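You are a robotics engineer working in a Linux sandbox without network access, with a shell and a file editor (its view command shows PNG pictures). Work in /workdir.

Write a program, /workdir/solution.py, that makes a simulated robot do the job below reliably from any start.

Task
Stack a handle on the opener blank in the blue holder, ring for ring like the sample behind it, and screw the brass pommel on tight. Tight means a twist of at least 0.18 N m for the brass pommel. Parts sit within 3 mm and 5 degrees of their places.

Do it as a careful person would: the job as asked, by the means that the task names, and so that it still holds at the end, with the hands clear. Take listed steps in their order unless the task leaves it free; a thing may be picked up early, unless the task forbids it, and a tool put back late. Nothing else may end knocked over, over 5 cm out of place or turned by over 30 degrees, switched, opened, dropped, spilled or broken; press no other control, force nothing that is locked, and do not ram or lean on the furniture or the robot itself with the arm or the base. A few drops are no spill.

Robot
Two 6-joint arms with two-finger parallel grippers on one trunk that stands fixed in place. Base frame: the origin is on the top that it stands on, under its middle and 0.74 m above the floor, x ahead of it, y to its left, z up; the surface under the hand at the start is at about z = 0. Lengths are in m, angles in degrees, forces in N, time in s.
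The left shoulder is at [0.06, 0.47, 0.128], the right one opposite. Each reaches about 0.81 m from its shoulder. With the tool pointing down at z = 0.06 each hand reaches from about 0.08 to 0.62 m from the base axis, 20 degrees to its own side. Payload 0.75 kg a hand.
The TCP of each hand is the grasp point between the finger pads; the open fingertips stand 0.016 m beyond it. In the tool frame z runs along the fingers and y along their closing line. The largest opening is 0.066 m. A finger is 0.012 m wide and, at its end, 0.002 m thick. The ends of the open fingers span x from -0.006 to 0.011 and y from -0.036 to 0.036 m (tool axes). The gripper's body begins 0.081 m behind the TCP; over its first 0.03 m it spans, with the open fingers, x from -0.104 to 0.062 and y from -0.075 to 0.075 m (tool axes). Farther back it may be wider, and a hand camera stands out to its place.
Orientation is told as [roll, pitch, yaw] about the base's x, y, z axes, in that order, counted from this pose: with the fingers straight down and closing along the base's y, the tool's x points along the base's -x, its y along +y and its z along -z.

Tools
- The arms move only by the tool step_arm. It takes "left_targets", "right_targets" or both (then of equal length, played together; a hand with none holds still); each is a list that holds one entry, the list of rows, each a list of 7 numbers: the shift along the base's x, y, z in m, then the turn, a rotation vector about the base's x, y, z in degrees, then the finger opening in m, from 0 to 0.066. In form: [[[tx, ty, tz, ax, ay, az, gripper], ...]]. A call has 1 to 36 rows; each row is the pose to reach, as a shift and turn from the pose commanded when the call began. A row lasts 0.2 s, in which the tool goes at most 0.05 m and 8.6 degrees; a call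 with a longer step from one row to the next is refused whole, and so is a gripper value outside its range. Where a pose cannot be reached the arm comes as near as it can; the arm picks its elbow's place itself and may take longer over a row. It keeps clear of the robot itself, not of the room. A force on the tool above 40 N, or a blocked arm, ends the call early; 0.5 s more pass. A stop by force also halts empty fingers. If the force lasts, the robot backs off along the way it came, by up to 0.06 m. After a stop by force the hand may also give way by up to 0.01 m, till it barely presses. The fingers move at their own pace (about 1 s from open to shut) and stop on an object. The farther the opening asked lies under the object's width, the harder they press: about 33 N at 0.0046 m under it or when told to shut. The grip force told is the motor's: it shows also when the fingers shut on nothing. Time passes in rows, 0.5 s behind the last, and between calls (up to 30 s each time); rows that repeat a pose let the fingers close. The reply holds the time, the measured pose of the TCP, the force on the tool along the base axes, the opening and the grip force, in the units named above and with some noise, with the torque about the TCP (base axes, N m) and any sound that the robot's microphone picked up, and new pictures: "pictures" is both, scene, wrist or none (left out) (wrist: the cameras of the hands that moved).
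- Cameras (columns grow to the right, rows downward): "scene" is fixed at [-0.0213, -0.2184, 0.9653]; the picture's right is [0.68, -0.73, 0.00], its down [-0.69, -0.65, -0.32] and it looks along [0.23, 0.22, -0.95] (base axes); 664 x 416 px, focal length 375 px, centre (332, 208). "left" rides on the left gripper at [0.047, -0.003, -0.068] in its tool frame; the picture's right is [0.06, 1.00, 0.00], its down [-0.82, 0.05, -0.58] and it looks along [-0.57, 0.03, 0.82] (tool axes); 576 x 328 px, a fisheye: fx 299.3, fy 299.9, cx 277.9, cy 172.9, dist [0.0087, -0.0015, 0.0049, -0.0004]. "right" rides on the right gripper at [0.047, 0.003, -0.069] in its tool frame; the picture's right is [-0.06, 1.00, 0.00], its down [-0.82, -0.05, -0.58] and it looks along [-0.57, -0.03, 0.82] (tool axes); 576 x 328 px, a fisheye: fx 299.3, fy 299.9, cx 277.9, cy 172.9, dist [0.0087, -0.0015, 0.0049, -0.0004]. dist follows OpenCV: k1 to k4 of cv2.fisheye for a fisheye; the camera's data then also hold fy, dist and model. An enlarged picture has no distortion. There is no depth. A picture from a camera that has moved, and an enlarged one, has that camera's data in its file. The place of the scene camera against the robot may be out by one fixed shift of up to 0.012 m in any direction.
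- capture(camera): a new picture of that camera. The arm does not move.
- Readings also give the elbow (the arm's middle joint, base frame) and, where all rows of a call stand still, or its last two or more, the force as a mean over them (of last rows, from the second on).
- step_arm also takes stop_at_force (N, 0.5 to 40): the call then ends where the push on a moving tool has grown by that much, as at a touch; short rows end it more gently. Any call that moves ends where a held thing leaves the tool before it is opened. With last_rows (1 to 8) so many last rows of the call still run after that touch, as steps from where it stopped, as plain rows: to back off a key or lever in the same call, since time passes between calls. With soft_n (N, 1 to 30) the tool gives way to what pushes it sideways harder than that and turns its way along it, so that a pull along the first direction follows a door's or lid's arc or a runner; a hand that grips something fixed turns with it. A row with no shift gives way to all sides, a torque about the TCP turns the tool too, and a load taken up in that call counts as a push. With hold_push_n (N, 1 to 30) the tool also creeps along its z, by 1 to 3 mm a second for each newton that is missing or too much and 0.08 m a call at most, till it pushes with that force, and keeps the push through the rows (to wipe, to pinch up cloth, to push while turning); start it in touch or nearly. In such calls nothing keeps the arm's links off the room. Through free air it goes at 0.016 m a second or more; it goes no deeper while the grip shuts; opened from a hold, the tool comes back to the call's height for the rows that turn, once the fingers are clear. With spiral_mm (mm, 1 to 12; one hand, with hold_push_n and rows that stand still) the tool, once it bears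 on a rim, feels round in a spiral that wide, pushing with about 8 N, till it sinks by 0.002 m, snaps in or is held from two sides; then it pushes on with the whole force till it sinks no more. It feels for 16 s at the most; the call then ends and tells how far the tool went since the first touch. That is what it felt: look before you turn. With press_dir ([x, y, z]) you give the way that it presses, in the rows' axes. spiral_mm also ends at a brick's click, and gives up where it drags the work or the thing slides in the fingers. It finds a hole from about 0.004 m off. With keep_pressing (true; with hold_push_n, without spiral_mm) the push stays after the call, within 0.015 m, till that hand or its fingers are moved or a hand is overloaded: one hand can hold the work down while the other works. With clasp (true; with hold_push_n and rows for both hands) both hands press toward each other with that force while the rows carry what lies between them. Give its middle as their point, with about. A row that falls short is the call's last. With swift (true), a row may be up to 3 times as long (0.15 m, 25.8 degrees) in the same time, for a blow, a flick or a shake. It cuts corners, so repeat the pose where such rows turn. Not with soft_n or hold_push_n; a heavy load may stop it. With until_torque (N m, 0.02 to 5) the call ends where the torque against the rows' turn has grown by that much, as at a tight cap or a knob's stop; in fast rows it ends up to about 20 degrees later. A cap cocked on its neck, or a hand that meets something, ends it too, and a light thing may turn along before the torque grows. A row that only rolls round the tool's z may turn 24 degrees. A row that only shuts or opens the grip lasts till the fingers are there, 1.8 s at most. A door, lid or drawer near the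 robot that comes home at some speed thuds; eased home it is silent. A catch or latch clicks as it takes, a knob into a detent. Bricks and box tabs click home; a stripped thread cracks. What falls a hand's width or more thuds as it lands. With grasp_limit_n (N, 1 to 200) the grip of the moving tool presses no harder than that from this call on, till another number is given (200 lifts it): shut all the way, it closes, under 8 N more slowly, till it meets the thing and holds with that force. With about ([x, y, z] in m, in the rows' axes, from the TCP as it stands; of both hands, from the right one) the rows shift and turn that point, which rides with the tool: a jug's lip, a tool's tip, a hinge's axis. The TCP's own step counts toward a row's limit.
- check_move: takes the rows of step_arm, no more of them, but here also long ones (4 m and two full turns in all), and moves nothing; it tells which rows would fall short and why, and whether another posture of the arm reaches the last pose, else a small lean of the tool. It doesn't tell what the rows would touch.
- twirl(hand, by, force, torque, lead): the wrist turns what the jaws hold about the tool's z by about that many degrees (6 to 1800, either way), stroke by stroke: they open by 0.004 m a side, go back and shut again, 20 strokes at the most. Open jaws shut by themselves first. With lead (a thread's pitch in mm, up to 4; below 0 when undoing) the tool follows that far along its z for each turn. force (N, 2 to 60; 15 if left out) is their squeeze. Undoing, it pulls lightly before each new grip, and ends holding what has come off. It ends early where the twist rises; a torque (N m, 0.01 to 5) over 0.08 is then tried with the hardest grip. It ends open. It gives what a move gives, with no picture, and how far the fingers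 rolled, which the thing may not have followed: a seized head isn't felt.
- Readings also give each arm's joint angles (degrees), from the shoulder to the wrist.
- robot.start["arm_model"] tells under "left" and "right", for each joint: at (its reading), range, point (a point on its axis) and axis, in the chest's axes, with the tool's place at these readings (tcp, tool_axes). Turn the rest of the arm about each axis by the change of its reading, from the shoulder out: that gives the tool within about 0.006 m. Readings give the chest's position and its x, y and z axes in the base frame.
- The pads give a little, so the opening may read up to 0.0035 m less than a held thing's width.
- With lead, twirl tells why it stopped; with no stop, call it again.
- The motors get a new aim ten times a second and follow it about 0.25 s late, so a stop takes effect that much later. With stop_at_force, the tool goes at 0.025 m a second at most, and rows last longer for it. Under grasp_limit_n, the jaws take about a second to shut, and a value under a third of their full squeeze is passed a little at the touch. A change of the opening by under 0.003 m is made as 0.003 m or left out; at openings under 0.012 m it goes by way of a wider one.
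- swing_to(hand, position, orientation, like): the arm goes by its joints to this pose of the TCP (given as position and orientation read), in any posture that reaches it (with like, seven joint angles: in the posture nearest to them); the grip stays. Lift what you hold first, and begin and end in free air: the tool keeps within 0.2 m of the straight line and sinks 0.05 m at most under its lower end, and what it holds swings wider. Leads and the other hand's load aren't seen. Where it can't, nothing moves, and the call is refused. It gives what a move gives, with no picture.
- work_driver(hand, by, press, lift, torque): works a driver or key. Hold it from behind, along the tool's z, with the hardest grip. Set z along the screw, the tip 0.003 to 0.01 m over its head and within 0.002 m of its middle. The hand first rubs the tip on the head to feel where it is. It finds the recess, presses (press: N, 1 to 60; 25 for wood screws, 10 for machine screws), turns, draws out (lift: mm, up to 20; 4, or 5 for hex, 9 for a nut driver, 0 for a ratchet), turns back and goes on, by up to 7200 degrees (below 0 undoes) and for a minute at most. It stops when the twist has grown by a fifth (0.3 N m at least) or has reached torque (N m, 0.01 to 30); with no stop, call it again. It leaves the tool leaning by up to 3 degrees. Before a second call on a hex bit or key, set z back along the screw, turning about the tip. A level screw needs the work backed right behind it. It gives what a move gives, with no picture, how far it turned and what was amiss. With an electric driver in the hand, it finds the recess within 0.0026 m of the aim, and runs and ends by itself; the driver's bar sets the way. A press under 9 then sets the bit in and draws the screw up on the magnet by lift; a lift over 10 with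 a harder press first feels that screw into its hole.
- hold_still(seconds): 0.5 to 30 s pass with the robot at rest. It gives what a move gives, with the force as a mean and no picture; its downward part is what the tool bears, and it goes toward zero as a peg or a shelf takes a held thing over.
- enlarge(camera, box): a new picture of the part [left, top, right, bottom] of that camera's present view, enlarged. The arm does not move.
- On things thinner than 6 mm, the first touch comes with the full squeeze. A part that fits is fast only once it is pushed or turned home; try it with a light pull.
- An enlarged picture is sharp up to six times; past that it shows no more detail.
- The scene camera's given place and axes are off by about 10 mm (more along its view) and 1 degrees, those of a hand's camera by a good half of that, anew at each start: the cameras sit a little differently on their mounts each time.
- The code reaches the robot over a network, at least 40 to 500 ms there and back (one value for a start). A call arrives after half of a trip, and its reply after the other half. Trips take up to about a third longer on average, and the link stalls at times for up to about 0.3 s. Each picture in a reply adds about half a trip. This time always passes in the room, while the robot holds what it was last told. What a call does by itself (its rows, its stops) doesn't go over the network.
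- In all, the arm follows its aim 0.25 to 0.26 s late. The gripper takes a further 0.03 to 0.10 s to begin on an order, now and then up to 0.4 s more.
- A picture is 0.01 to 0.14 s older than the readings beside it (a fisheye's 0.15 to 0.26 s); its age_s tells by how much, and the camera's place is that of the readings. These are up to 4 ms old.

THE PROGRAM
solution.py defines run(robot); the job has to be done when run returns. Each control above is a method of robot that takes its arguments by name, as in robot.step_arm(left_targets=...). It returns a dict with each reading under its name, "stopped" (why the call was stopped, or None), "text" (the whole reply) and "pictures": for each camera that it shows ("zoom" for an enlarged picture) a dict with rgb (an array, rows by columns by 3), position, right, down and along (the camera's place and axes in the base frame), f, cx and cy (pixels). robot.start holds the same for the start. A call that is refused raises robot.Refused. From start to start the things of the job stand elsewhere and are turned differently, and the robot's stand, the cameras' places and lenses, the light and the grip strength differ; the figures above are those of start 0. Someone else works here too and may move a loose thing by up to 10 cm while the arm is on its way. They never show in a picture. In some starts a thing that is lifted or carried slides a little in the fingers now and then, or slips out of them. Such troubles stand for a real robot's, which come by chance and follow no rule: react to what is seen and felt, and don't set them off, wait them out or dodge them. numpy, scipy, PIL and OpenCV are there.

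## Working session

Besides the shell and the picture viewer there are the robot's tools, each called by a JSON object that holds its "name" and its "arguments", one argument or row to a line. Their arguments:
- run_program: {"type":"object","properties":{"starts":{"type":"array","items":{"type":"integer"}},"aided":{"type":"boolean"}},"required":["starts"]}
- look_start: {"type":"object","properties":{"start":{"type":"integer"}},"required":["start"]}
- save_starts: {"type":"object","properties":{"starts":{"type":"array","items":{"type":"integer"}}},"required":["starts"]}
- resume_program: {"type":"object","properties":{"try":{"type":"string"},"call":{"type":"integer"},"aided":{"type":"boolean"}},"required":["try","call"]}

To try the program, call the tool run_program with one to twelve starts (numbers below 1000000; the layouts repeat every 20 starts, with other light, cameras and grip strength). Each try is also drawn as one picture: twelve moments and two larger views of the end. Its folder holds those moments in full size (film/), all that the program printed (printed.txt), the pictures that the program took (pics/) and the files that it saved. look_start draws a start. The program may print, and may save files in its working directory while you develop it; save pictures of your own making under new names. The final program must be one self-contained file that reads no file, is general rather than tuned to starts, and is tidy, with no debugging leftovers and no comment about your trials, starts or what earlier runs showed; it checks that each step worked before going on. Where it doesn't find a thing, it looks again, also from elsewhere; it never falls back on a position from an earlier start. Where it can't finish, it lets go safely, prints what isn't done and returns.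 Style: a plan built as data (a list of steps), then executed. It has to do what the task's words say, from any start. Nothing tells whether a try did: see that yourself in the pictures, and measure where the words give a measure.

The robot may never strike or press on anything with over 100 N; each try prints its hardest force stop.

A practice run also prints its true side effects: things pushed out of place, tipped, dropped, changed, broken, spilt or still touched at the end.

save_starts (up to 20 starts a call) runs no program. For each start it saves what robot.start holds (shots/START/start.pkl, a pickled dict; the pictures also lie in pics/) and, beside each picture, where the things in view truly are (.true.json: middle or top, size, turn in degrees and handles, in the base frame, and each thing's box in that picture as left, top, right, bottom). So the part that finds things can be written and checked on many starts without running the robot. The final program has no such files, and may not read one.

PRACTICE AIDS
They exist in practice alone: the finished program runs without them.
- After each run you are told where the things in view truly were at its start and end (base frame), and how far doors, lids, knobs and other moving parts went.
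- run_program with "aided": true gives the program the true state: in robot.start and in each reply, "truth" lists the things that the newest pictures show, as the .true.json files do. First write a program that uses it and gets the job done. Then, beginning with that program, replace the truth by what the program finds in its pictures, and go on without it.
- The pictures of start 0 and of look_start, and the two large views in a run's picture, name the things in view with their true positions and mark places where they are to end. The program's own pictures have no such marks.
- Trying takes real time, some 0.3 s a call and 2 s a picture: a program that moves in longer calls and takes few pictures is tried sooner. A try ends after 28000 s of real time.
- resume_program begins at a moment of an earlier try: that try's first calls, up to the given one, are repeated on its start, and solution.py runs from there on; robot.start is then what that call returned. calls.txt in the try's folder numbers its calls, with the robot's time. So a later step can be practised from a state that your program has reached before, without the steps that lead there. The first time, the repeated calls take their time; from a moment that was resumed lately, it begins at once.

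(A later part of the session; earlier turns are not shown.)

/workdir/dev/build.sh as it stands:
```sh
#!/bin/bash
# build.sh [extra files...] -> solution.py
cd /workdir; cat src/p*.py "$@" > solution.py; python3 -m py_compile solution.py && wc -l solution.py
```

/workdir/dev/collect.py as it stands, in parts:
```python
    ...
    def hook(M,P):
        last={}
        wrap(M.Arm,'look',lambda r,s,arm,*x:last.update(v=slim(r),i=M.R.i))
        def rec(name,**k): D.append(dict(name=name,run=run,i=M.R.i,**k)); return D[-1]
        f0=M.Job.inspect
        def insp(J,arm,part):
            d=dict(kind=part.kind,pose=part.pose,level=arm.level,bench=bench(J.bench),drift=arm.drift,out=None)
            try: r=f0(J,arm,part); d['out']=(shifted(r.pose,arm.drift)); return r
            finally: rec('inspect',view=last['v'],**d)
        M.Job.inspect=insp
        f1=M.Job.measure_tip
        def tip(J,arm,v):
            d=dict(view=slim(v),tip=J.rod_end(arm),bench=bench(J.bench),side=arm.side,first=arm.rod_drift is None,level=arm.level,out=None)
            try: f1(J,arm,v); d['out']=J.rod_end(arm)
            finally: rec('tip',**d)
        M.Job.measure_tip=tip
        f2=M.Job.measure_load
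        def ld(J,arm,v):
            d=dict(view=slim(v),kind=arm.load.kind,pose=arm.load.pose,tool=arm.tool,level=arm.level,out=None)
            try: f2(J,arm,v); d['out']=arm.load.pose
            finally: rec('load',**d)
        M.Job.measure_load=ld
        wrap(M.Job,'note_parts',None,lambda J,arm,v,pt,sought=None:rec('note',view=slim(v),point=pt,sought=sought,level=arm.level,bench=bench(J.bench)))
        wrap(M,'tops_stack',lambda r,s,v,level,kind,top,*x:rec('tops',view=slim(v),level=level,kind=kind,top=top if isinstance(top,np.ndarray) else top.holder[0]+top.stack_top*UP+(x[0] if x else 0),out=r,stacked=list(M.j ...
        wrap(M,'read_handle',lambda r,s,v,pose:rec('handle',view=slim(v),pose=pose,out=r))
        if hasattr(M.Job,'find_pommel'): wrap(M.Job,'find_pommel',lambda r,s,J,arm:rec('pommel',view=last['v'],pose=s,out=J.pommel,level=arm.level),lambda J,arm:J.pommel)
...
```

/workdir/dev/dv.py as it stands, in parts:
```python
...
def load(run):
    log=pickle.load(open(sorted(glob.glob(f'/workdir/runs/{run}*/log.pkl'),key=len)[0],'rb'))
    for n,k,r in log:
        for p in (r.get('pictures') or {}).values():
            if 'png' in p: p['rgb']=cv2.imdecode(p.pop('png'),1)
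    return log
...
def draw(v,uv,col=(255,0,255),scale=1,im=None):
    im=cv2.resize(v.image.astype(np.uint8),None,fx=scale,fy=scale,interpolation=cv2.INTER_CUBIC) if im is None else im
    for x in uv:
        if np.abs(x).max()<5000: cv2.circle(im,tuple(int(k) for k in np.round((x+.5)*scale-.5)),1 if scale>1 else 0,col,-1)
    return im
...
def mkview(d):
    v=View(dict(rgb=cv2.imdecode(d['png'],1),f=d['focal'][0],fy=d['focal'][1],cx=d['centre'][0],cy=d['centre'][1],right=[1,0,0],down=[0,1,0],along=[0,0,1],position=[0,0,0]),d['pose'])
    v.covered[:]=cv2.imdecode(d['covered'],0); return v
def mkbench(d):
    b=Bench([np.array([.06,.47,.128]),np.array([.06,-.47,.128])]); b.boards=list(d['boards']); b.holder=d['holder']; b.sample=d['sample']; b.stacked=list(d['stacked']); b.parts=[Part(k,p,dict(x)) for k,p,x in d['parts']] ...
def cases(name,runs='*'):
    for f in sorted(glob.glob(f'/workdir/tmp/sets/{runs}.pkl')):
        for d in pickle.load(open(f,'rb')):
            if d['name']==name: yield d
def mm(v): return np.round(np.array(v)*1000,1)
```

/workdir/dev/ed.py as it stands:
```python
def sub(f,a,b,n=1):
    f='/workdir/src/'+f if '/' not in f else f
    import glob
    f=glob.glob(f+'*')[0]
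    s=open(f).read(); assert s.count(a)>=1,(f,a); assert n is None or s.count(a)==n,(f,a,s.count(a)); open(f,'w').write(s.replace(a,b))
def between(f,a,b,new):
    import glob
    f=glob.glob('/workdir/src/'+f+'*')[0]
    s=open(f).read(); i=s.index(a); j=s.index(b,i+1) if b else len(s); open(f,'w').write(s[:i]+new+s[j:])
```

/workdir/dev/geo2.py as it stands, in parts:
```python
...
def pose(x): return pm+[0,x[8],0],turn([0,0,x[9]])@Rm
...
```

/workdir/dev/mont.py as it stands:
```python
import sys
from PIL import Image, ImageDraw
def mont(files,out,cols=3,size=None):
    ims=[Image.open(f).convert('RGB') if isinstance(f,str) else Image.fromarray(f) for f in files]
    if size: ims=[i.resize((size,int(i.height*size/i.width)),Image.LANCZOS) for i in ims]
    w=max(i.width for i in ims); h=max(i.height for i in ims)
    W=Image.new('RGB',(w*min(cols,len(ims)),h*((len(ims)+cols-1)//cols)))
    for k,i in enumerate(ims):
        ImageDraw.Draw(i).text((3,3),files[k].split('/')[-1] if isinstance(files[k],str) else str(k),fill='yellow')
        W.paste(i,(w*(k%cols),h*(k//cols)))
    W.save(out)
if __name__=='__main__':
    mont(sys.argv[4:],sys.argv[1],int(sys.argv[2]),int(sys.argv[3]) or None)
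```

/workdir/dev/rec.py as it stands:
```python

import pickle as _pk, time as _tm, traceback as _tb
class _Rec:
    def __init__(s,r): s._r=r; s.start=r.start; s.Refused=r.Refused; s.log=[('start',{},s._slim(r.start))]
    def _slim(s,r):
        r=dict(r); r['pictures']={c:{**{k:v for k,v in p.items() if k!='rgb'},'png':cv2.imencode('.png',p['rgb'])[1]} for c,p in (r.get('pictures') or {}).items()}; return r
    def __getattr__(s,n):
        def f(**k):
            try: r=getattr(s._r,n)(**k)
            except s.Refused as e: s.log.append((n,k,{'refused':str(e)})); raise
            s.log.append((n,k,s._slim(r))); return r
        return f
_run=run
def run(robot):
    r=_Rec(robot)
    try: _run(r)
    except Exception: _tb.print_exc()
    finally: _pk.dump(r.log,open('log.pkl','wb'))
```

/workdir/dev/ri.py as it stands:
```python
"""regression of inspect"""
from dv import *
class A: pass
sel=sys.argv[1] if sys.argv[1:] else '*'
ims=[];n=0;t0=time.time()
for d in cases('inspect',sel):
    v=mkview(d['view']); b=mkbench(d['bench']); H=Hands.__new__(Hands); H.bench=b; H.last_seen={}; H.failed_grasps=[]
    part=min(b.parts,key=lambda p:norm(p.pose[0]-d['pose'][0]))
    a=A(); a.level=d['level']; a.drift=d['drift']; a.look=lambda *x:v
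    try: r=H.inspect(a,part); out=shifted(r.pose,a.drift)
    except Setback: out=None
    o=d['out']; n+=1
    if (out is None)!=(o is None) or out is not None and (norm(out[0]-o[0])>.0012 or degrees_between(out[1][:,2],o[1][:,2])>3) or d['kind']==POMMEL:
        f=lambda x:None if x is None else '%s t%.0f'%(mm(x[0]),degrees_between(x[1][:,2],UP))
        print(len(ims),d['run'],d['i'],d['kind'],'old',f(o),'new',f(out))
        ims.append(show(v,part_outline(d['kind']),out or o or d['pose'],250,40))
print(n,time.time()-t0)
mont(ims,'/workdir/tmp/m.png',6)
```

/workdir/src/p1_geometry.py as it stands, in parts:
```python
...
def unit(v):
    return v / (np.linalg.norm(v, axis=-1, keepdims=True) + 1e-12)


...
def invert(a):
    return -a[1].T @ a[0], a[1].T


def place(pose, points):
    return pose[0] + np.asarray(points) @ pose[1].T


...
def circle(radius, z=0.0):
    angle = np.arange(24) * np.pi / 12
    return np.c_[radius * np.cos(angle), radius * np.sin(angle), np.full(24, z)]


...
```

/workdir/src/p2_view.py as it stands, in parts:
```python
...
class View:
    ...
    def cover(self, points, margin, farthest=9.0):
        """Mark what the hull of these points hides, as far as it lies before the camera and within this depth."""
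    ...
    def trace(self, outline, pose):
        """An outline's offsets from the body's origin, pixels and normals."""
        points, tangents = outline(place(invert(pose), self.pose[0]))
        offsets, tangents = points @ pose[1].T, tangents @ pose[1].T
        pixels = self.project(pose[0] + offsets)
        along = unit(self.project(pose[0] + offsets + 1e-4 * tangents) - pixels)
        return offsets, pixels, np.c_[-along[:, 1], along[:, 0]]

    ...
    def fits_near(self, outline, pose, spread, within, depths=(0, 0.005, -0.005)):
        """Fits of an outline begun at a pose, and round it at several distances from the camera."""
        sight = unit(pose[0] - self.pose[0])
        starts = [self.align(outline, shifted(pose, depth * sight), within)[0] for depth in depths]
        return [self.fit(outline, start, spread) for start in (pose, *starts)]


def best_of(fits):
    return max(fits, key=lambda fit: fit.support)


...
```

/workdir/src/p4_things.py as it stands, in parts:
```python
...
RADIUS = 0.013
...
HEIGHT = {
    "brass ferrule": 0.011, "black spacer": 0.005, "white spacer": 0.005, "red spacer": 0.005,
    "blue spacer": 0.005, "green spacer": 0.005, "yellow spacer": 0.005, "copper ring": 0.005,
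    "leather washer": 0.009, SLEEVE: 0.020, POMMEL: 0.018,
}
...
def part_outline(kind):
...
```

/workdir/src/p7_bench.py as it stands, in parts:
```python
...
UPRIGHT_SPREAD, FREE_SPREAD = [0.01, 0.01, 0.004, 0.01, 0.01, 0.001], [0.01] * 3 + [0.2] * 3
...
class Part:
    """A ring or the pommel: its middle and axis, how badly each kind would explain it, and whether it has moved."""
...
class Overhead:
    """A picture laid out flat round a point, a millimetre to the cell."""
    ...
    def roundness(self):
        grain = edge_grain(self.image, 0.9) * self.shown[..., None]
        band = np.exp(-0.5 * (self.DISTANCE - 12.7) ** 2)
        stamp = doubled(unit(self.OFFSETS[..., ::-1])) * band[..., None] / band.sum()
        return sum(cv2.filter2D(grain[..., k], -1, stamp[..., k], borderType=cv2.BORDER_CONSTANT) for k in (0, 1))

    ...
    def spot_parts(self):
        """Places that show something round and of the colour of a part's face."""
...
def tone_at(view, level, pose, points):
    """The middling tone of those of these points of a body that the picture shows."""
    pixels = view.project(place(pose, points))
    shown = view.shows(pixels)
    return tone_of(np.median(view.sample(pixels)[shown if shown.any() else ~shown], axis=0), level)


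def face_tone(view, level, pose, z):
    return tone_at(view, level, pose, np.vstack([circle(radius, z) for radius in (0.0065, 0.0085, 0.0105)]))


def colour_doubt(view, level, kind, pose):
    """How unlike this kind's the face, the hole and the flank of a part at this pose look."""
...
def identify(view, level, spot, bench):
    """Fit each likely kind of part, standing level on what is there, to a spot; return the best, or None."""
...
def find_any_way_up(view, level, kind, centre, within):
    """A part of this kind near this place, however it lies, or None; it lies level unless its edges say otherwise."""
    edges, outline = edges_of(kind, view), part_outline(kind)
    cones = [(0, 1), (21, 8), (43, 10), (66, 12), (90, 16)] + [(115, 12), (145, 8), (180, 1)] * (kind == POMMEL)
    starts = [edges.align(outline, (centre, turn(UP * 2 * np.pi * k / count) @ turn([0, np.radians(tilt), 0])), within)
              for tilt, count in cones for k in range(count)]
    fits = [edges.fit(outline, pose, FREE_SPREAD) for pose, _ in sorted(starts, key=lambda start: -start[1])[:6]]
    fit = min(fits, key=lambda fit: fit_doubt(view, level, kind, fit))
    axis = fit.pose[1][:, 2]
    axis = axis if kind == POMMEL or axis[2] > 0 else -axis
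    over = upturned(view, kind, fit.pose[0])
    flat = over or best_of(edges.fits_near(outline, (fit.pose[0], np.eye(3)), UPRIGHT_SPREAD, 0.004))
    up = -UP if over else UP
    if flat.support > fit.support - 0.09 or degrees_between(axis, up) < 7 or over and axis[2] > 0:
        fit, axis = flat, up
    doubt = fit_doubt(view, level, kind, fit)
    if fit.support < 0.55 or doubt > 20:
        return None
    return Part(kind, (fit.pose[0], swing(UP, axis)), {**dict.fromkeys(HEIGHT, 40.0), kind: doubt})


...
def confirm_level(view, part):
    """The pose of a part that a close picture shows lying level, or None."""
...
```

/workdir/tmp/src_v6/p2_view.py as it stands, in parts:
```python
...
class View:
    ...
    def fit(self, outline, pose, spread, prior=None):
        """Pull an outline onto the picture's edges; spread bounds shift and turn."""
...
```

```bash
cd /workdir/dev; export OMP_NUM_THREADS=1; cat > e.py <<'E'
from ed import *
sub('p7','    if fit.support < 0.55 or doubt > 20:','    if fit.support < 0.55 or fit.weaker_half < 0.38 or doubt > 20:')
E
python e.py; sed -i "s/lambda r,s,v,pose:rec('handle'/lambda r,s,v,pose,*x:rec('handle'/" collect.py; python ri.py '0[23][09]*' | cut -c1-150; cd ..; dev/build.sh dev/rec.py
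```

```text
0 029_start32 242 copper ring old [306.  -59.7   0.6] t47 new [300.  -75.5  18.5] t47
1 029_start32 478 brass pommel old [ 308.5 -162.8   17. ] t0 new [ 308.5 -162.8   17. ] t0
2 029_start32 480 brass pommel old [ 308.2 -162.8   17.3] t0 new [ 308.2 -162.8   17.3] t0
3 029_start32 493 brass pommel old [ 310.3 -162.4   17.7] t0 new [ 310.3 -162.4   17.7] t0
4 029_start32 495 brass pommel old [ 311.6 -163.1   18.1] t0 new [ 311.6 -163.1   18.1] t0
5 029_start32 506 brass pommel old [233.6 -31.8   7.8] t36 new [230.5 -27.4  12.2] t180
6 029_start32 508 brass pommel old None new [231.  -27.   12.2] t180
7 029_start32 514 brass pommel old [230.9 -27.6  16.4] t0 new [230.1 -27.2  12.2] t180
8 029_start32 516 brass pommel old None new [232.  -25.5  16.4] t180
9 029_start32 522 brass pommel old None new [232.  -25.6  16.4] t180
10 029_start32 528 brass pommel old [231.  -27.4  16.9] t0 new [228.5 -27.6  16.4] t180
11 029_start32 531 brass pommel old None new [232.8 -26.7  16.9] t180
12 029_start32 539 brass pommel old [230.1 -27.   15.7] t0 new [233.1 -26.4  16.9] t180
13 029_start32 541 brass pommel old [231.1 -27.4  17.6] t0 new [232.5 -28.1  15.7] t180
14 029_start32 569 brass pommel old [200.2  99.1  16.9] t0 new [198.9 101.8  17.6] t180
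15 029_start32 571 brass pommel old [199.4  97.5  13.6] t0 new [200.2 101.2  16.9] t180
16 029_start32 597 brass pommel old [201.9  92.3  16.7] t0 new [201.3  93.5  13.6] t180
17 029_start32 599 brass pommel old None new [203.3  94.2  16.7] t180
18 030_start33 283 white spacer old [143.4 180.5  25.6] t88 new None
19 030_start33 286 white spacer old [137.2 192.8  27.8] t69 new None
20 030_start33 289 white spacer old [134.1 187.2  29. ] t89 new None
21 030_start33 292 white spacer old [149.  191.3  38.9] t68 new None
22 030_start33 303 white spacer old [138.4 184.2  22. ] t89 new None
23 030_start33 321 white spacer old [ 64.5 228.5  37.5] t85 new None
24 030_start33 382 white spacer old [ 83.  257.7  33.1] t76 new None
25 030_start33 520 white spacer old [123.8 194.9  25.8] t90 new None
26 030_start33 532 white spacer old [127.2 191.9  23.4] t90 new None
27 030_start33 577 white spacer old [148.6 183.1  24. ] t71 new None
28 030_start33 594 white spacer old [ 82.3 259.9  26.2] t77 new None
29 030_start50 287 brass pommel old [ 81.2 324.4   9.7] t30 new [ 81.4 326.1  14.2] t30
30 030_start50 289 brass pommel old [ 81.6 325.9   9.9] t27 new [ 82.2 326.5  13.8] t27
31 030_start50 291 brass pommel old [ 81.1 326.7  11.2] t22 new [ 81.  326.3  13.1] t22
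32 030_start51 298 brass pommel old [ 366.5 -239.7   25. ] t0 new [ 366.5 -239.7   25. ] t0
33 030_start51 300 brass pommel old [ 366.  -239.2   24.1] t0 new [ 366.  -239.2   24.1] t0
207 50.61928176879883
2211 solution.py
```

{"name": "run_program", "arguments": {
  "starts": [70,53,55,36]
}}

```text
start 70: the program ran to its end; ended at 634 s after 403 calls; force stops 0; side effects: none; picture: runs/031_start70/film.png
truly, at the start (base frame, m): brass ferrule middle [0.167, -0.227, 0.023], turned 126.0 degrees; black spacer middle [0.177, 0.184, 0.02], turned 103.0 degrees; red spacer middle [0.18, -0.146, 0.02], turned 126.0 degrees; white spacer middle [0.095, 0.285, 0.02], turned 103.0 degrees; leather washer middle [0.155, -0.308, 0.022], turned 126.0 degrees; leather washer middle [0.152, 0.298, 0.022], turned 103.0 degrees; copper ring middle [0.248, -0.239, 0.02], turned 126.0 degrees; maple sleeve middle [0.269, 0.228, 0.01], turned 30.0 degrees; copper ring middle [0.12, 0.172, 0.02], turned 103.0 degrees; leather washer middle [0.086, -0.214, 0.022], turned 126.0 degrees; leather washer middle [0.064, 0.159, 0.022], turned 103.0 degrees; white spacer middle [0.164, 0.241, 0.02], turned 103.0 degrees; blue spacer middle [0.201, -0.274, 0.02], turned 126.0 degrees; black spacer middle [0.12, -0.261, 0.02], turned 126.0 degrees; brass pommel middle [0.084, 0.325, 0.013], turned -160.0 degrees; green spacer middle [0.214, -0.193, 0.02], turned 126.0 degrees
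truly, at the end (base frame, m): brass ferrule middle [0.15, 0.0, 0.081], turned 116.0 degrees; black spacer middle [0.15, 0.0, 0.18], turned 136.0 degrees; red spacer middle [0.15, 0.0, 0.094], turned 112.0 degrees; white spacer middle [0.15, 0.0, 0.17], turned 91.0 degrees; leather washer middle [0.15, 0.0, 0.154], turned 121.0 degrees; leather washer middle [0.15, 0.0, 0.163], turned 130.0 degrees; copper ring middle [0.15, 0.0, 0.147], turned 133.0 degrees; maple sleeve middle [0.15, 0.0, 0.135], turned 46.0 degrees; copper ring middle [0.15, 0.0, 0.122], turned 151.0 degrees; leather washer middle [0.15, 0.0, 0.115], turned 97.0 degrees; leather washer middle [0.15, 0.0, 0.106], turned 161.0 degrees; white spacer middle [0.15, 0.0, 0.099], turned 134.0 degrees; blue spacer middle [0.15, 0.0, 0.175], turned -163.0 degrees; black spacer middle [0.15, 0.0, 0.089], turned 109.0 degrees; brass pommel middle [0.15, 0.0, 0.192], turned -33.0 degrees; left ring board middle [0.166, -0.228, 0.011], turned 126.0 degrees
start the pommel on the rod: the brass pommel can't be reached as it lies
DBG twists [0.0, 0.07, 0.15, 0.16, 0.16, 0.14, 0.12, 0.08]
tighten the pommel: the twist rose to only 0.16 N m
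DBG twists [0.0, 0.1, 0.18, 0.11]
tighten the pommel: the twist rose to only 0.18 N m
DBG twists [0.0, 0.03, 0.11, 0.16, 0.2, 0.21, 0.23, 0.25, 0.28]
DBG lean [-0.2 -0.4 -3.1] [0.1 0.8 2.8]
The handle is stacked and its pommel is tight.

start 53: the program ran to its end; ended at 634 s after 363 calls; force stops 0; side effects: none; picture: runs/031_start53/film.png
truly, at the start (base frame, m): brass ferrule middle [0.177, 0.257, 0.023], turned -122.0 degrees; black spacer middle [0.189, -0.072, 0.02], turned -91.0 degrees; red spacer middle [0.097, 0.238, 0.02], turned -122.0 degrees; white spacer middle [0.244, -0.189, 0.02], turned -91.0 degrees; leather washer middle [0.257, 0.275, 0.022], turned -122.0 degrees; leather washer middle [0.186, -0.188, 0.022], turned -91.0 degrees; copper ring middle [0.158, 0.336, 0.02], turned -122.0 degrees; maple sleeve middle [0.11, -0.03, 0.01], turned -64.0 degrees; copper ring middle [0.247, -0.073, 0.02], turned -91.0 degrees; leather washer middle [0.196, 0.177, 0.022], turned -122.0 degrees; leather washer middle [0.304, -0.074, 0.022], turned -91.0 degrees; white spacer middle [0.187, -0.13, 0.02], turned -91.0 degrees; blue spacer middle [0.208, 0.306, 0.02], turned -122.0 degrees; black spacer middle [0.226, 0.226, 0.02], turned -122.0 degrees; brass pommel middle [0.237, -0.257, 0.009], turned -39.0 degrees; left ring board middle [0.177, 0.257, 0.011], turned -122.0 degrees
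truly, at the end (base frame, m): brass ferrule middle [0.2, 0.05, 0.082], turned -163.0 degrees; black spacer middle [0.2, 0.05, 0.18], turned -112.0 degrees; red spacer middle [0.2, 0.05, 0.094], turned -68.0 degrees; white spacer middle [0.2, 0.05, 0.17], turned -99.0 degrees; leather washer middle [0.2, 0.05, 0.154], turned -115.0 degrees; leather washer middle [0.2, 0.05, 0.106], turned -107.0 degrees; copper ring middle [0.2, 0.05, 0.122], turned -35.0 degrees; maple sleeve middle [0.2, 0.05, 0.135], turned -108.0 degrees; copper ring middle [0.2, 0.05, 0.147], turned -107.0 degrees; leather washer middle [0.2, 0.05, 0.115], turned -77.0 degrees; leather washer middle [0.2, 0.05, 0.163], turned -26.0 degrees; white spacer middle [0.2, 0.05, 0.099], turned -107.0 degrees; blue spacer middle [0.2, 0.05, 0.175], turned -87.0 degrees; black spacer middle [0.2, 0.05, 0.089], turned -95.0 degrees; brass pommel middle [0.2, 0.05, 0.192], turned 72.0 degrees; green spacer middle [0.126, 0.288, 0.02], turned -122.0 degrees
DBG twists [0.0, 0.05, 0.11, 0.07, 0.09, 0.17, 0.18, 0.19, 0.21, 0.23, 0.26, 0.28, 0.3]
DBG lean [-0.2 -0.2 -2.6] [0.7 0.5 2.5]
The handle is stacked and its pommel is tight.

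start 55: the program ran to its end; ended at 625 s after 339 calls; force stops 0; side effects: none; picture: runs/031_start55/film.png
truly, at the start (base frame, m): brass ferrule middle [0.136, 0.211, 0.023], turned -111.0 degrees; black spacer middle [0.169, -0.116, 0.02], turned -85.0 degrees; red spacer middle [0.061, 0.177, 0.02], turned -111.0 degrees; white spacer middle [0.237, -0.226, 0.02], turned -85.0 degrees; leather washer middle [0.21, 0.245, 0.022], turned -111.0 degrees; leather washer middle [0.179, -0.232, 0.022], turned -85.0 degrees; copper ring middle [0.102, 0.285, 0.02], turned -111.0 degrees; maple sleeve middle [0.144, 0.016, 0.01], turned 54.0 degrees; copper ring middle [0.227, -0.111, 0.02], turned -85.0 degrees; leather washer middle [0.17, 0.136, 0.022], turned -111.0 degrees; leather washer middle [0.284, -0.106, 0.022], turned -85.0 degrees; white spacer middle [0.174, -0.174, 0.02], turned -85.0 degrees; blue spacer middle [0.156, 0.265, 0.02], turned -111.0 degrees; black spacer middle [0.19, 0.19, 0.02], turned -111.0 degrees; brass pommel middle [0.232, -0.308, 0.009], turned 52.0 degrees; yellow spacer middle [0.295, -0.221, 0.02], turned -85.0 degrees
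truly, at the end (base frame, m): brass ferrule middle [0.2, 0.0, 0.082], turned -64.0 degrees; black spacer middle [0.2, 0.0, 0.18], turned -110.0 degrees; red spacer middle [0.2, 0.0, 0.094], turned -48.0 degrees; white spacer middle [0.2, 0.0, 0.099], turned -86.0 degrees; leather washer middle [0.2, 0.0, 0.163], turned -79.0 degrees; leather washer middle [0.2, 0.0, 0.106], turned -108.0 degrees; copper ring middle [0.2, 0.0, 0.147], turned -56.0 degrees; maple sleeve middle [0.2, 0.0, 0.135], turned 108.0 degrees; copper ring middle [0.2, 0.0, 0.122], turned -100.0 degrees; leather washer middle [0.2, 0.0, 0.154], turned -67.0 degrees; leather washer middle [0.2, 0.0, 0.115], turned -92.0 degrees; white spacer middle [0.2, 0.0, 0.17], turned -107.0 degrees; blue spacer middle [0.2, 0.0, 0.175], turned -82.0 degrees; black spacer middle [0.2, 0.0, 0.089], turned -74.0 degrees; brass pommel middle [0.2, 0.0, 0.192], turned 159.0 degrees; yellow spacer middle [0.295, -0.221, 0.02], turned -85.0 degrees
DBG twists [0.0, 0.08, 0.18, 0.18, 0.17, 0.22, 0.25, 0.2]
DBG lean [ 0.1  0.1 -3. ] [-0.6 -0.1  3.2]
The handle is stacked and its pommel is tight.

start 36: the program ran to its end; ended at 600 s after 359 calls; force stops 0; side effects: none; picture: runs/031_start36/film.png
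truly, at the start (base frame, m): brass ferrule middle [0.359, 0.173, 0.023], turned -69.0 degrees; black spacer middle [0.113, -0.104, 0.02], turned -101.0 degrees; red spacer middle [0.326, 0.098, 0.02], turned -69.0 degrees; white spacer middle [0.147, -0.229, 0.02], turned -101.0 degrees; leather washer middle [0.392, 0.248, 0.022], turned -69.0 degrees; leather washer middle [0.09, -0.218, 0.022], turned -101.0 degrees; copper ring middle [0.284, 0.206, 0.02], turned -69.0 degrees; maple sleeve middle [0.174, -0.315, 0.01], turned 69.0 degrees; copper ring middle [0.17, -0.116, 0.02], turned -101.0 degrees; leather washer middle [0.434, 0.14, 0.022], turned -69.0 degrees; leather washer middle [0.227, -0.127, 0.022], turned -101.0 degrees; white spacer middle [0.101, -0.161, 0.02], turned -101.0 degrees; blue spacer middle [0.338, 0.227, 0.02], turned -69.0 degrees; black spacer middle [0.413, 0.194, 0.02], turned -69.0 degrees; brass pommel middle [0.249, -0.3, 0.009], turned -54.0 degrees; opener blank middle [0.2, 0.0, 0.1], turned -90.0 degrees
truly, at the end (base frame, m): brass ferrule middle [0.2, 0.0, 0.082], turned -44.0 degrees; black spacer middle [0.2, 0.0, 0.089], turned -135.0 degrees; red spacer middle [0.2, 0.0, 0.094], turned -42.0 degrees; white spacer middle [0.2, 0.0, 0.17], turned -120.0 degrees; leather washer middle [0.2, 0.0, 0.154], turned -66.0 degrees; leather washer middle [0.2, 0.0, 0.106], turned -139.0 degrees; copper ring middle [0.2, 0.0, 0.122], turned -44.0 degrees; maple sleeve middle [0.2, 0.0, 0.135], turned 166.0 degrees; copper ring middle [0.2, 0.0, 0.147], turned -51.0 degrees; leather washer middle [0.2, 0.0, 0.163], turned -50.0 degrees; leather washer middle [0.2, 0.0, 0.115], turned -112.0 degrees; white spacer middle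 [0.2, 0.0, 0.099], turned -134.0 degrees; blue spacer middle [0.2, 0.0, 0.175], turned -52.0 degrees; black spacer middle [0.2, 0.0, 0.18], turned -55.0 degrees; brass pommel middle [0.2, 0.0, 0.192], turned 62.0 degrees; yellow spacer middle [0.203, -0.242, 0.02], turned -102.0 degrees
stack ring 8 (maple sleeve): the maple sleeve isn't where it was
stack ring 8 (maple sleeve): the maple sleeve isn't where it was
DBG twists [0.0, 0.11, 0.2, 0.21, 0.24, 0.24, 0.24, 0.22, 0.21, 0.15]
DBG lean [-0.1  0.1 -3. ] [-0.3 -0.   3.3]
The handle is stacked and its pommel is tight.
```

```bash
cd /workdir/dev; export OMP_NUM_THREADS=1; cat tw.py; cat > tq.py <<'E'
from dv import *
L=load(sys.argv[1]); side='left'; n0=int(sys.argv[2])
for i,(n,k,r) in enumerate(L):
    for h in('left','right'):
        if h+'_targets' in k or k.get('hand')==h: side=h
    if i<len(L)-n0 or 't' not in r or side+'_position' not in r: continue
    rows=k.get(side+'_targets',[[]])[0]
    print(i,side[0],len(rows),'rot %.0f'%(rows[-1][5] if rows else 0),mm(r[side+'_position']),'q6 %.1f'%r[side+'_joint angles'][6],'F',np.round(r[side+'_contact_force']).astype(int),'T',r[side+'_wrist_torque'],'gap %.1f g%.0f'%(r[side+'_finger_gap']*1000,r[side+'_gripper_force']),(r['stopped'] or '')[:0]+('STOP' if r['stopped'] else ''))
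E
python tq.py 031_start70 68
```

```text
from dv import *
ims=[]; S=dict(hit=0,miss=0,false=0)
for d in cases('wide',sys.argv[1]):
    v=mkview(d['view']); b=mkbench(d['bench']); b.cover(v); pt=d['point']+.018*UP
    T=[(k,np.array(t['centre'])) for t in d['truth'] for k in HEIGHT if k in t['name']]
    O=Overhead(v,d['level'],pt,.2); P=[p for p in (identify(v,d['level'],s,b) for s in O.spot_parts()) if p]
    im=v.image.astype(np.uint8).copy(); out=[]
    for p in P: draw(v,v.trace(part_outline(p.kind),p.pose)[1][::3],im=im)
    for k in HEIGHT:
        if 'green' in k or 'yellow' in k: continue
        sp=[s for s in O.spot_colour(k) if all(norm(v.project(p.pose[0])-v.project(s))>.013*v.scale(s) for p in P)]
        for n,s in enumerate(sp):
            ok=any(kk==k and norm((c-s)[:2])<.025 for kk,c in T); out.append(('+' if ok else '-')+k.replace('brass ','')[:4]); S['hit' if ok else 'false']+=1
            u=v.project(s).astype(int); cv2.putText(im,k.replace('brass ','')[:3]+str(n),(int(u[0]),int(u[1])+8*list(HEIGHT).index(k)%24),0,.45,(0,255,255) if ok else (255,255,0),1); cv2.circle(im,(int(u[0]),int(u[1])),2,(0,255,255),-1)
    print(len(ims),len(P),out); ims.append(im)
print(S)
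mont([ims[int(i)] for i in sys.argv[2:]],'/workdir/tmp/m.png',3,620)
337 l 33 rot -291 [146.7  -1.8 205.1] q6 -162.2 F [ 2 -6 -2] T [-0.04, -0.08, 0.04] gap 24.7 g30 
338 l 1 rot 0 [146.7  -1.8 205.1] q6 -162.5 F [  3 -10   1] T [0.17, 0.1, -0.02] gap 39.5 g0 
339 l 15 rot 325 [146.   -1.3 205.9] q6 162.0 F [ 0 -2 -2] T [-0.18, -0.05, -0.01] gap 39.5 g0 
341 l 1 rot 0 [146.   -1.5 206. ] q6 162.8 F [ 2 -7  1] T [0.14, 0.1, 0.0] gap 24.7 g30 
342 l 36 rot -319 [145.8  -1.  206.5] q6 -156.6 F [ 0 -2  0] T [0.01, 0.05, 0.04] gap 24.7 g30 
343 l 1 rot 0 [145.7  -0.9 206.8] q6 -156.8 F [-1  3 -3] T [-0.19, 0.01, 0.04] gap 39.5 g0 
344 l 14 rot 319 [145.4  -0.8 208.4] q6 161.6 F [ 0  1 -2] T [0.04, 0.01, -0.05] gap 39.5 g0 
346 l 1 rot -0 [145.7  -2.2 208.5] q6 162.1 F [ 2 -9  4] T [0.16, 0.05, -0.04] gap 39.5 g0 
347 l 1 rot -0 [145.7  -1.5 205.6] q6 161.4 F [ 1 -9  4] T [0.19, -0.02, 0.0] gap 39.5 g0 
348 l 1 rot 0 [145.6  -1.7 204.6] q6 161.4 F [  2 -10   6] T [0.2, 0.05, 0.02] gap 25.5 g30 
349 l 36 rot -319 [147.   -0.6 203.7] q6 -158.0 F [ 0 -1  0] T [-0.13, -0.14, 0.03] gap 25.5 g30 
350 l 1 rot 0 [146.9  -0.6 203.8] q6 -158.3 F [ 2 -6  1] T [0.09, 0.03, 0.04] gap 40.3 g0 
351 l 14 rot 320 [146.4  -1.  204.9] q6 161.7 F [ 0 -3  1] T [-0.05, 0.0, 0.04] gap 40.3 g0 
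353 l 1 rot 0 [146.5  -1.2 204.6] q6 162.4 F [ 1 -8  5] T [0.18, 0.05, -0.05] gap 25.1 g30 
354 l 36 rot -319 [146.5  -0.1 204.3] q6 -156.9 F [-1  2  0] T [-0.06, -0.09, 0.05] gap 24.7 g30 
355 l 1 rot 0 [146.1  -0.2 204.6] q6 -157.6 F [ 0  2 -2] T [0.0, 0.07, -0.05] gap 39.5 g0 
356 l 14 rot 320 [146.4  -0.6 205.6] q6 162.0 F [ 1 -8  3] T [0.2, 0.0, -0.03] gap 39.5 g0 
358 l 1 rot -1 [146.8  -2.4 204.2] q6 162.4 F [-2 10 -4] T [-0.18, -0.05, 0.01] gap 39.5 g0 
359 l 1 rot 0 [147.1  -2.8 204. ] q6 162.4 F [0 2 2] T [0.11, 0.06, -0.02] gap 25.1 g30 
360 l 36 rot -320 [146.1  -3.7 203.2] q6 -70.6 F [ 1 -4  6] T [0.22, 0.08, -0.17] gap 25.1 g30 STOP
361 l 0 rot 0 [146.1  -3.7 203.3] q6 -70.5 F [ 0  0 -2] T [-0.15, 0.0, -0.04] gap 25.1 g30 
362 l 1 rot 0 [146.1  -3.7 203.3] q6 -70.5 F [ 0  0 -2] T [-0.16, 0.01, 0.01] gap 40.3 g0 
363 l 11 rot 233 [146.1  -3.7 203.9] q6 161.9 F [ 1 -2  0] T [-0.05, -0.03, -0.01] gap 40.3 g0 
365 l 1 rot -0 [145.1  -1.9 203.4] q6 162.3 F [ 0 -7  2] T [-0.13, -0.07, 0.04] gap 40.3 g0 
366 l 1 rot 0 [145.2  -1.2 203.1] q6 162.3 F [ 0 -3  2] T [-0.15, 0.0, 0.0] gap 25.1 g30 
367 l 1 rot -3 [145.4  -1.1 203.1] q6 160.0 F [ 0 -6  5] T [0.13, 0.01, 0.14] gap 25.1 g30 
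368 l 1 rot -3 [145.6  -1.  203.1] q6 157.0 F [ 1 -4  3] T [0.05, 0.03, 0.16] gap 25.1 g30 
369 l 1 rot -3 [146.   -0.8 203.1] q6 154.0 F [  2 -10   8] T [0.16, 0.01, 0.16] gap 25.1 g30 
370 l 1 rot -3 [146.   -0.8 203. ] q6 151.0 F [  2 -10   7] T [0.1, 0.0, 0.15] gap 25.5 g31 
371 l 1 rot -3 [146.1  -0.6 203. ] q6 148.1 F [  3 -11   9] T [0.14, 0.01, 0.13] gap 25.1 g30 
372 l 1 rot -3 [146.2  -0.3 202.9] q6 144.9 F [ 1 -6  4] T [0.19, 0.03, 0.1] gap 25.1 g29 
373 l 1 rot -3 [146.1  -0.  202.8] q6 141.4 F [ 2 -4  2] T [0.01, 0.01, 0.06] gap 24.7 g30 
374 l 1 rot 0 [146.1   0.1 202.7] q6 141.3 F [ 1 -6  2] T [0.17, 0.05, -0.01] gap 39.5 g0 
375 l 1 rot 12 [145.8   0.1 202.4] q6 152.1 F [ 0  2 -2] T [-0.07, -0.04, -0.04] gap 39.5 g0 
377 l 1 rot -0 [146.4  -1.8 205.5] q6 152.5 F [ 0  4 -2] T [0.18, 0.09, -0.01] gap 39.5 g0 
378 l 1 rot -1 [145.8  -2.9 202.4] q6 152.1 F [ 1 -5  2] T [-0.04, 0.05, 0.03] gap 39.5 g0 
379 l 1 rot 0 [145.6  -2.6 202.3] q6 152.1 F [0 2 0] T [-0.31, -0.06, 0.0] gap 25.1 g30 
380 l 1 rot -3 [145.6  -2.9 202.2] q6 149.9 F [ 1 -8  7] T [0.2, 0.05, 0.2] gap 25.1 g30 
381 l 1 rot -3 [145.6  -3.  202.2] q6 146.9 F [ 1 -3  1] T [-0.04, -0.08, 0.16] gap 25.1 g29 
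382 l 1 rot -3 [145.5  -2.9 202.1] q6 143.4 F [ 1 -7  5] T [0.18, 0.01, 0.05] gap 25.1 g30 
383 l 1 rot 0 [145.2  -2.3 202.3] q6 143.0 F [ 0  3 -2] T [-0.17, -0.01, 0.01] gap 39.9 g0 
384 l 1 rot -0 [145.1  -2.4 202.3] q6 143.0 F [ 0  3 -2] T [-0.17, -0.01, 0.04] gap 39.9 g0 
386 l 1 rot 0 [145.1  -2.6 202.3] q6 142.8 F [ 1 -3  3] T [0.21, 0.04, 0.0] gap 24.7 g30 
387 l 1 rot -3 [145.2  -2.9 202.3] q6 140.4 F [ 2 -8  8] T [0.17, 0.13, 0.05] gap 24.7 g30 
388 l 1 rot -3 [145.1  -2.7 202.3] q6 138.0 F [ 3 -6  8] T [0.19, 0.07, 0.15] gap 24.7 g30 
389 l 1 rot -3 [145.2  -2.9 202.3] q6 134.8 F [ 3 -7  7] T [0.22, 0.05, 0.17] gap 24.7 g30 
390 l 1 rot -3 [145.2  -2.5 202.3] q6 132.0 F [1 1 1] T [0.0, 0.01, 0.23] gap 24.7 g30 
391 l 1 rot -3 [145.2  -2.7 202.3] q6 129.1 F [ 1 -8  7] T [0.26, 0.05, 0.19] gap 24.7 g30 
392 l 1 rot -3 [145.3  -2.8 202.2] q6 126.2 F [ 1 -8  7] T [0.27, 0.06, 0.25] gap 24.7 g30 
393 l 1 rot -3 [145.2  -2.5 202.2] q6 123.2 F [-1  4  1] T [-0.32, -0.07, 0.26] gap 24.7 g30 
394 l 1 rot -3 [145.3  -2.6 202.2] q6 120.2 F [ 2 -8  7] T [0.27, 0.09, 0.31] gap 24.7 g30 
395 l 1 rot 0 [144.9  -2.2 202.3] q6 118.9 F [-1  4 -3] T [-0.18, -0.04, 0.05] gap 39.5 g0 
396 l 2 rot 24 [144.3  -2.2 202.2] q6 142.3 F [0 2 0] T [0.02, -0.04, -0.01] gap 39.5 g0 
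398 l 1 rot 0 [144.3  -2.2 202.2] q6 142.6 F [0 1 0] T [0.01, -0.06, 0.02] gap 39.5 g0 
399 l 5 rot -0 [144.4  -1.7 227.1] q6 142.6 F [-2 10 -5] T [-0.18, -0.02, 0.0] gap 39.5 g0 
400 l 22 rot -137 [115.7 139.2 249.5] q6 0.6 F [ 0 -6  3] T [0.17, -0.02, 0.02] gap 65.7 g0 
401 l 3 rot 0 [116.  140.2 239.1] q6 0.6 F [1 1 3] T [0.2, 0.04, -0.04] gap 65.7 g0 
403 l 14 rot 77 [279.5 470.3 309.1] q6 -0.2 F [-3 -1 -5] T [0.05, -0.16, 0.04] gap 65.7 g0 
```

```bash
cd /workdir/dev; export OMP_NUM_THREADS=1; python tr.py 031_start36 140 190 1 | grep -v -e settle -e tip | cut -c1-170
```

```text
[145 t241] load [ 3.3  0.6 11.2] [-0.35  0.   -0.94] was [ 4.   0.  11.4] [-0.34  0.   -0.94]
[149 t246] load [ 3.3  0.6 11.2] [-0.34  0.   -0.94] was [ 3.3  0.6 11.2] [-0.35  0.   -0.94]
[153 t251] PICK r maple sleeve [ 183.1 -315.    10. ] cost 0.48 tilt 20 mid [ 4.  0. 11.] tilts [20, 26, 32, 38, 45, 54, 63]
[156 t258] inspect r maple sleeve [ 183.1 -315.    10. ] tilt 0 drift [-1.2  1.3 -0.1]
[158 t261] !! stack ring 8 (maple sleeve): the maple sleeve isn't where it was
[158 t261] SEARCH ('maple sleeve',) {'thorough': True}
[160 t265] PICK r maple sleeve [ 182.9 -313.    10. ] cost 0.84 tilt 20 mid [ 4. -0. 11.] tilts [20, 26, 32, 38, 45, 54, 63]
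[162 t268] !! stack ring 8 (maple sleeve): the maple sleeve isn't where it was
[162 t268] SEARCH ('maple sleeve',) {'thorough': True}
[164 t272] PICK r maple sleeve [ 182.8 -313.4   10. ] cost 0.84 tilt 20 mid [ 4. -0. 11.] tilts [20, 26, 32, 38, 45, 54, 63]
[166 t277] inspect r maple sleeve [ 182.8 -313.4   10. ] tilt 0 drift [ 0.2 -0.3  0. ]
[168 t283] inspect r maple sleeve [ 182.8 -313.4   10. ] tilt 0 drift [-1.5  0.5 -0.3]
[174 t295] load [ 4.1 -0.   9.7] [-0.34 -0.   -0.94] was [4.2 0.  9. ] [-0.34 -0.   -0.94]
[177 t299] load [ 4.1 -0.   9.7] [-0.34 -0.   -0.94] was [ 4.1 -0.   9.7] [-0.34 -0.   -0.94]
[181 t304] PICK r copper ring [ 178.8 -111.3   11.5] cost 2.12 tilt 20 mid [ 7.  0. 15.] tilts [20, 26, 32, 38, 45, 54, 63]
[183 t307] inspect r copper ring [ 178.8 -111.3   11.5] tilt 0 drift [ 0.6 -3.5  7.4]
[185 t311] inspect r copper ring [ 178.8 -111.3   11.5] tilt 0 drift [ 0.3 -3.1  7.9]
End 191 enlarge
```

```bash
cd /workdir/dev; export OMP_NUM_THREADS=1; (python collect.py 031_start36 031_start70 & python collect.py 031_start53 031_start55; wait); cat > d11.py <<'E'
from dv import *
ims=[]
for d in cases('inspect',sys.argv[1]):
    if d['i'] not in map(int,sys.argv[2:]): continue
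    v=mkview(d['view']); b=mkbench(d['bench']); kind=d['kind']; part=Part(kind,d['pose']); b.cover(v, place(invert(v.pose), part.pose[0])[2] - RADIUS)
    O=Overhead(v,d['level'],np.r_[part.pose[0][:2],part.top],.05); sp=O.spot_parts()
    print(d['i'],'level',d['level'],'spots',[mm(s) for s in sp],'round',O.roundness().max())
    for s in sp:
        p=identify(v,d['level'],s,b); print('  ',p and (p.kind,mm(p.pose[0]),{k:round(x) for k,x in p.doubt.items() if x<39}), p and confirm_level(v,p))
    f=best_of(v.fits_near(part_outline(kind),part.pose,UPRIGHT_SPREAD,.008)); print('  fit',mm(f.pose[0]),f.support,f.weaker_half,f.seen,'col',colour_doubt(v,d['level'],kind,f.pose),face_tone(v,d['level'],f.pose,HEIGHT[kind]/2))
    eye=place(invert(f.pose),v.pose[0]); wall=circle(RADIUS); print('  flank',tone_at(v,d['level'],f.pose,wall[wall[:,:2]@unit(eye[:2])>.7*RADIUS]))
    im=v.image.astype(np.uint8).copy(); im[v.covered>0]//=2; ims.append(draw(v,v.trace(part_outline(kind),f.pose)[1],im=im))
mont(ims,'/workdir/tmp/m.png',4,420)
E
python d11.py 031_start36 156 158 162 166
```

```text
031_start36 107
031_start70 116
031_start53 104
031_start55 101
156 level 4.672828674316406 spots [array([ 181.1, -314. ,   20. ]), array([ 212.1, -275. ,   20. ])] round 0.9050589
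   ('maple sleeve', array([ 181.9, -313.6,    9.9]), {'brass ferrule': 11, 'yellow spacer': 38, 'copper ring': 36, 'maple sleeve': -2, 'brass pommel': 21}) (array([ 0.1819, -0.3136,  0.0099]), array([[1., 0., 0.],
       [0., 1., 0.],
       [0., 0., 1.]]))
   None None
  fit [ 181.9 -313.6    9.9] 0.8890480973393071 0.8721631608993787 1.0 col 0.00058487523 [35.1238  0.3357  0.5424]
  flank [37.5842  0.7078  0.0918]
158 level 4.672828674316406 spots [array([ 181.1, -313. ,   20. ])] round 0.7827224
   ('brass ferrule', array([ 181.3, -313.1,   14.2]), {'brass ferrule': 10, 'yellow spacer': 29, 'copper ring': 37, 'brass pommel': 18}) (array([ 0.1813, -0.3131,  0.0143]), array([[1., 0., 0.],
       [0., 1., 0.],
       [0., 0., 1.]]))
  fit [ 181.4 -313.1    9.7] 0.881408494098757 0.837898628871021 1.0 col 22.3972 [36.2676  0.6074  0.2968]
  flank [36.8798  0.6843 -0.4098]
162 level 4.672828674316406 spots [array([ 180.9, -313. ,   20. ])] round 0.7583668
   None None
  fit [ 181.7 -313.1   10. ] 0.8762795043235866 0.8339904450263163 1.0 col 25.84851 [36.0277  0.6013  0.1973]
  flank [38.1742  0.7222 -0.5011]
166 level 4.672828674316406 spots [array([ 182.8, -314.4,   20. ]), array([ 189.8, -271.4,   20. ])] round 0.9342723
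   ('maple sleeve', array([ 182.9, -313.6,   10. ]), {'brass ferrule': 17, 'white spacer': 25, 'copper ring': 33, 'maple sleeve': -2, 'brass pommel': 32}) (array([ 0.1829, -0.3136,  0.01  ]), array([[1., 0., 0.],
       [0., 1., 0.],
       [0., 0., 1.]]))
   None None
  fit [ 182.9 -313.6   10. ] 0.9039568904247209 0.8857739563850434 1.0 col 0.0 [34.3162  0.258   0.6548]
  flank [37.2132  0.625   0.1717]
```

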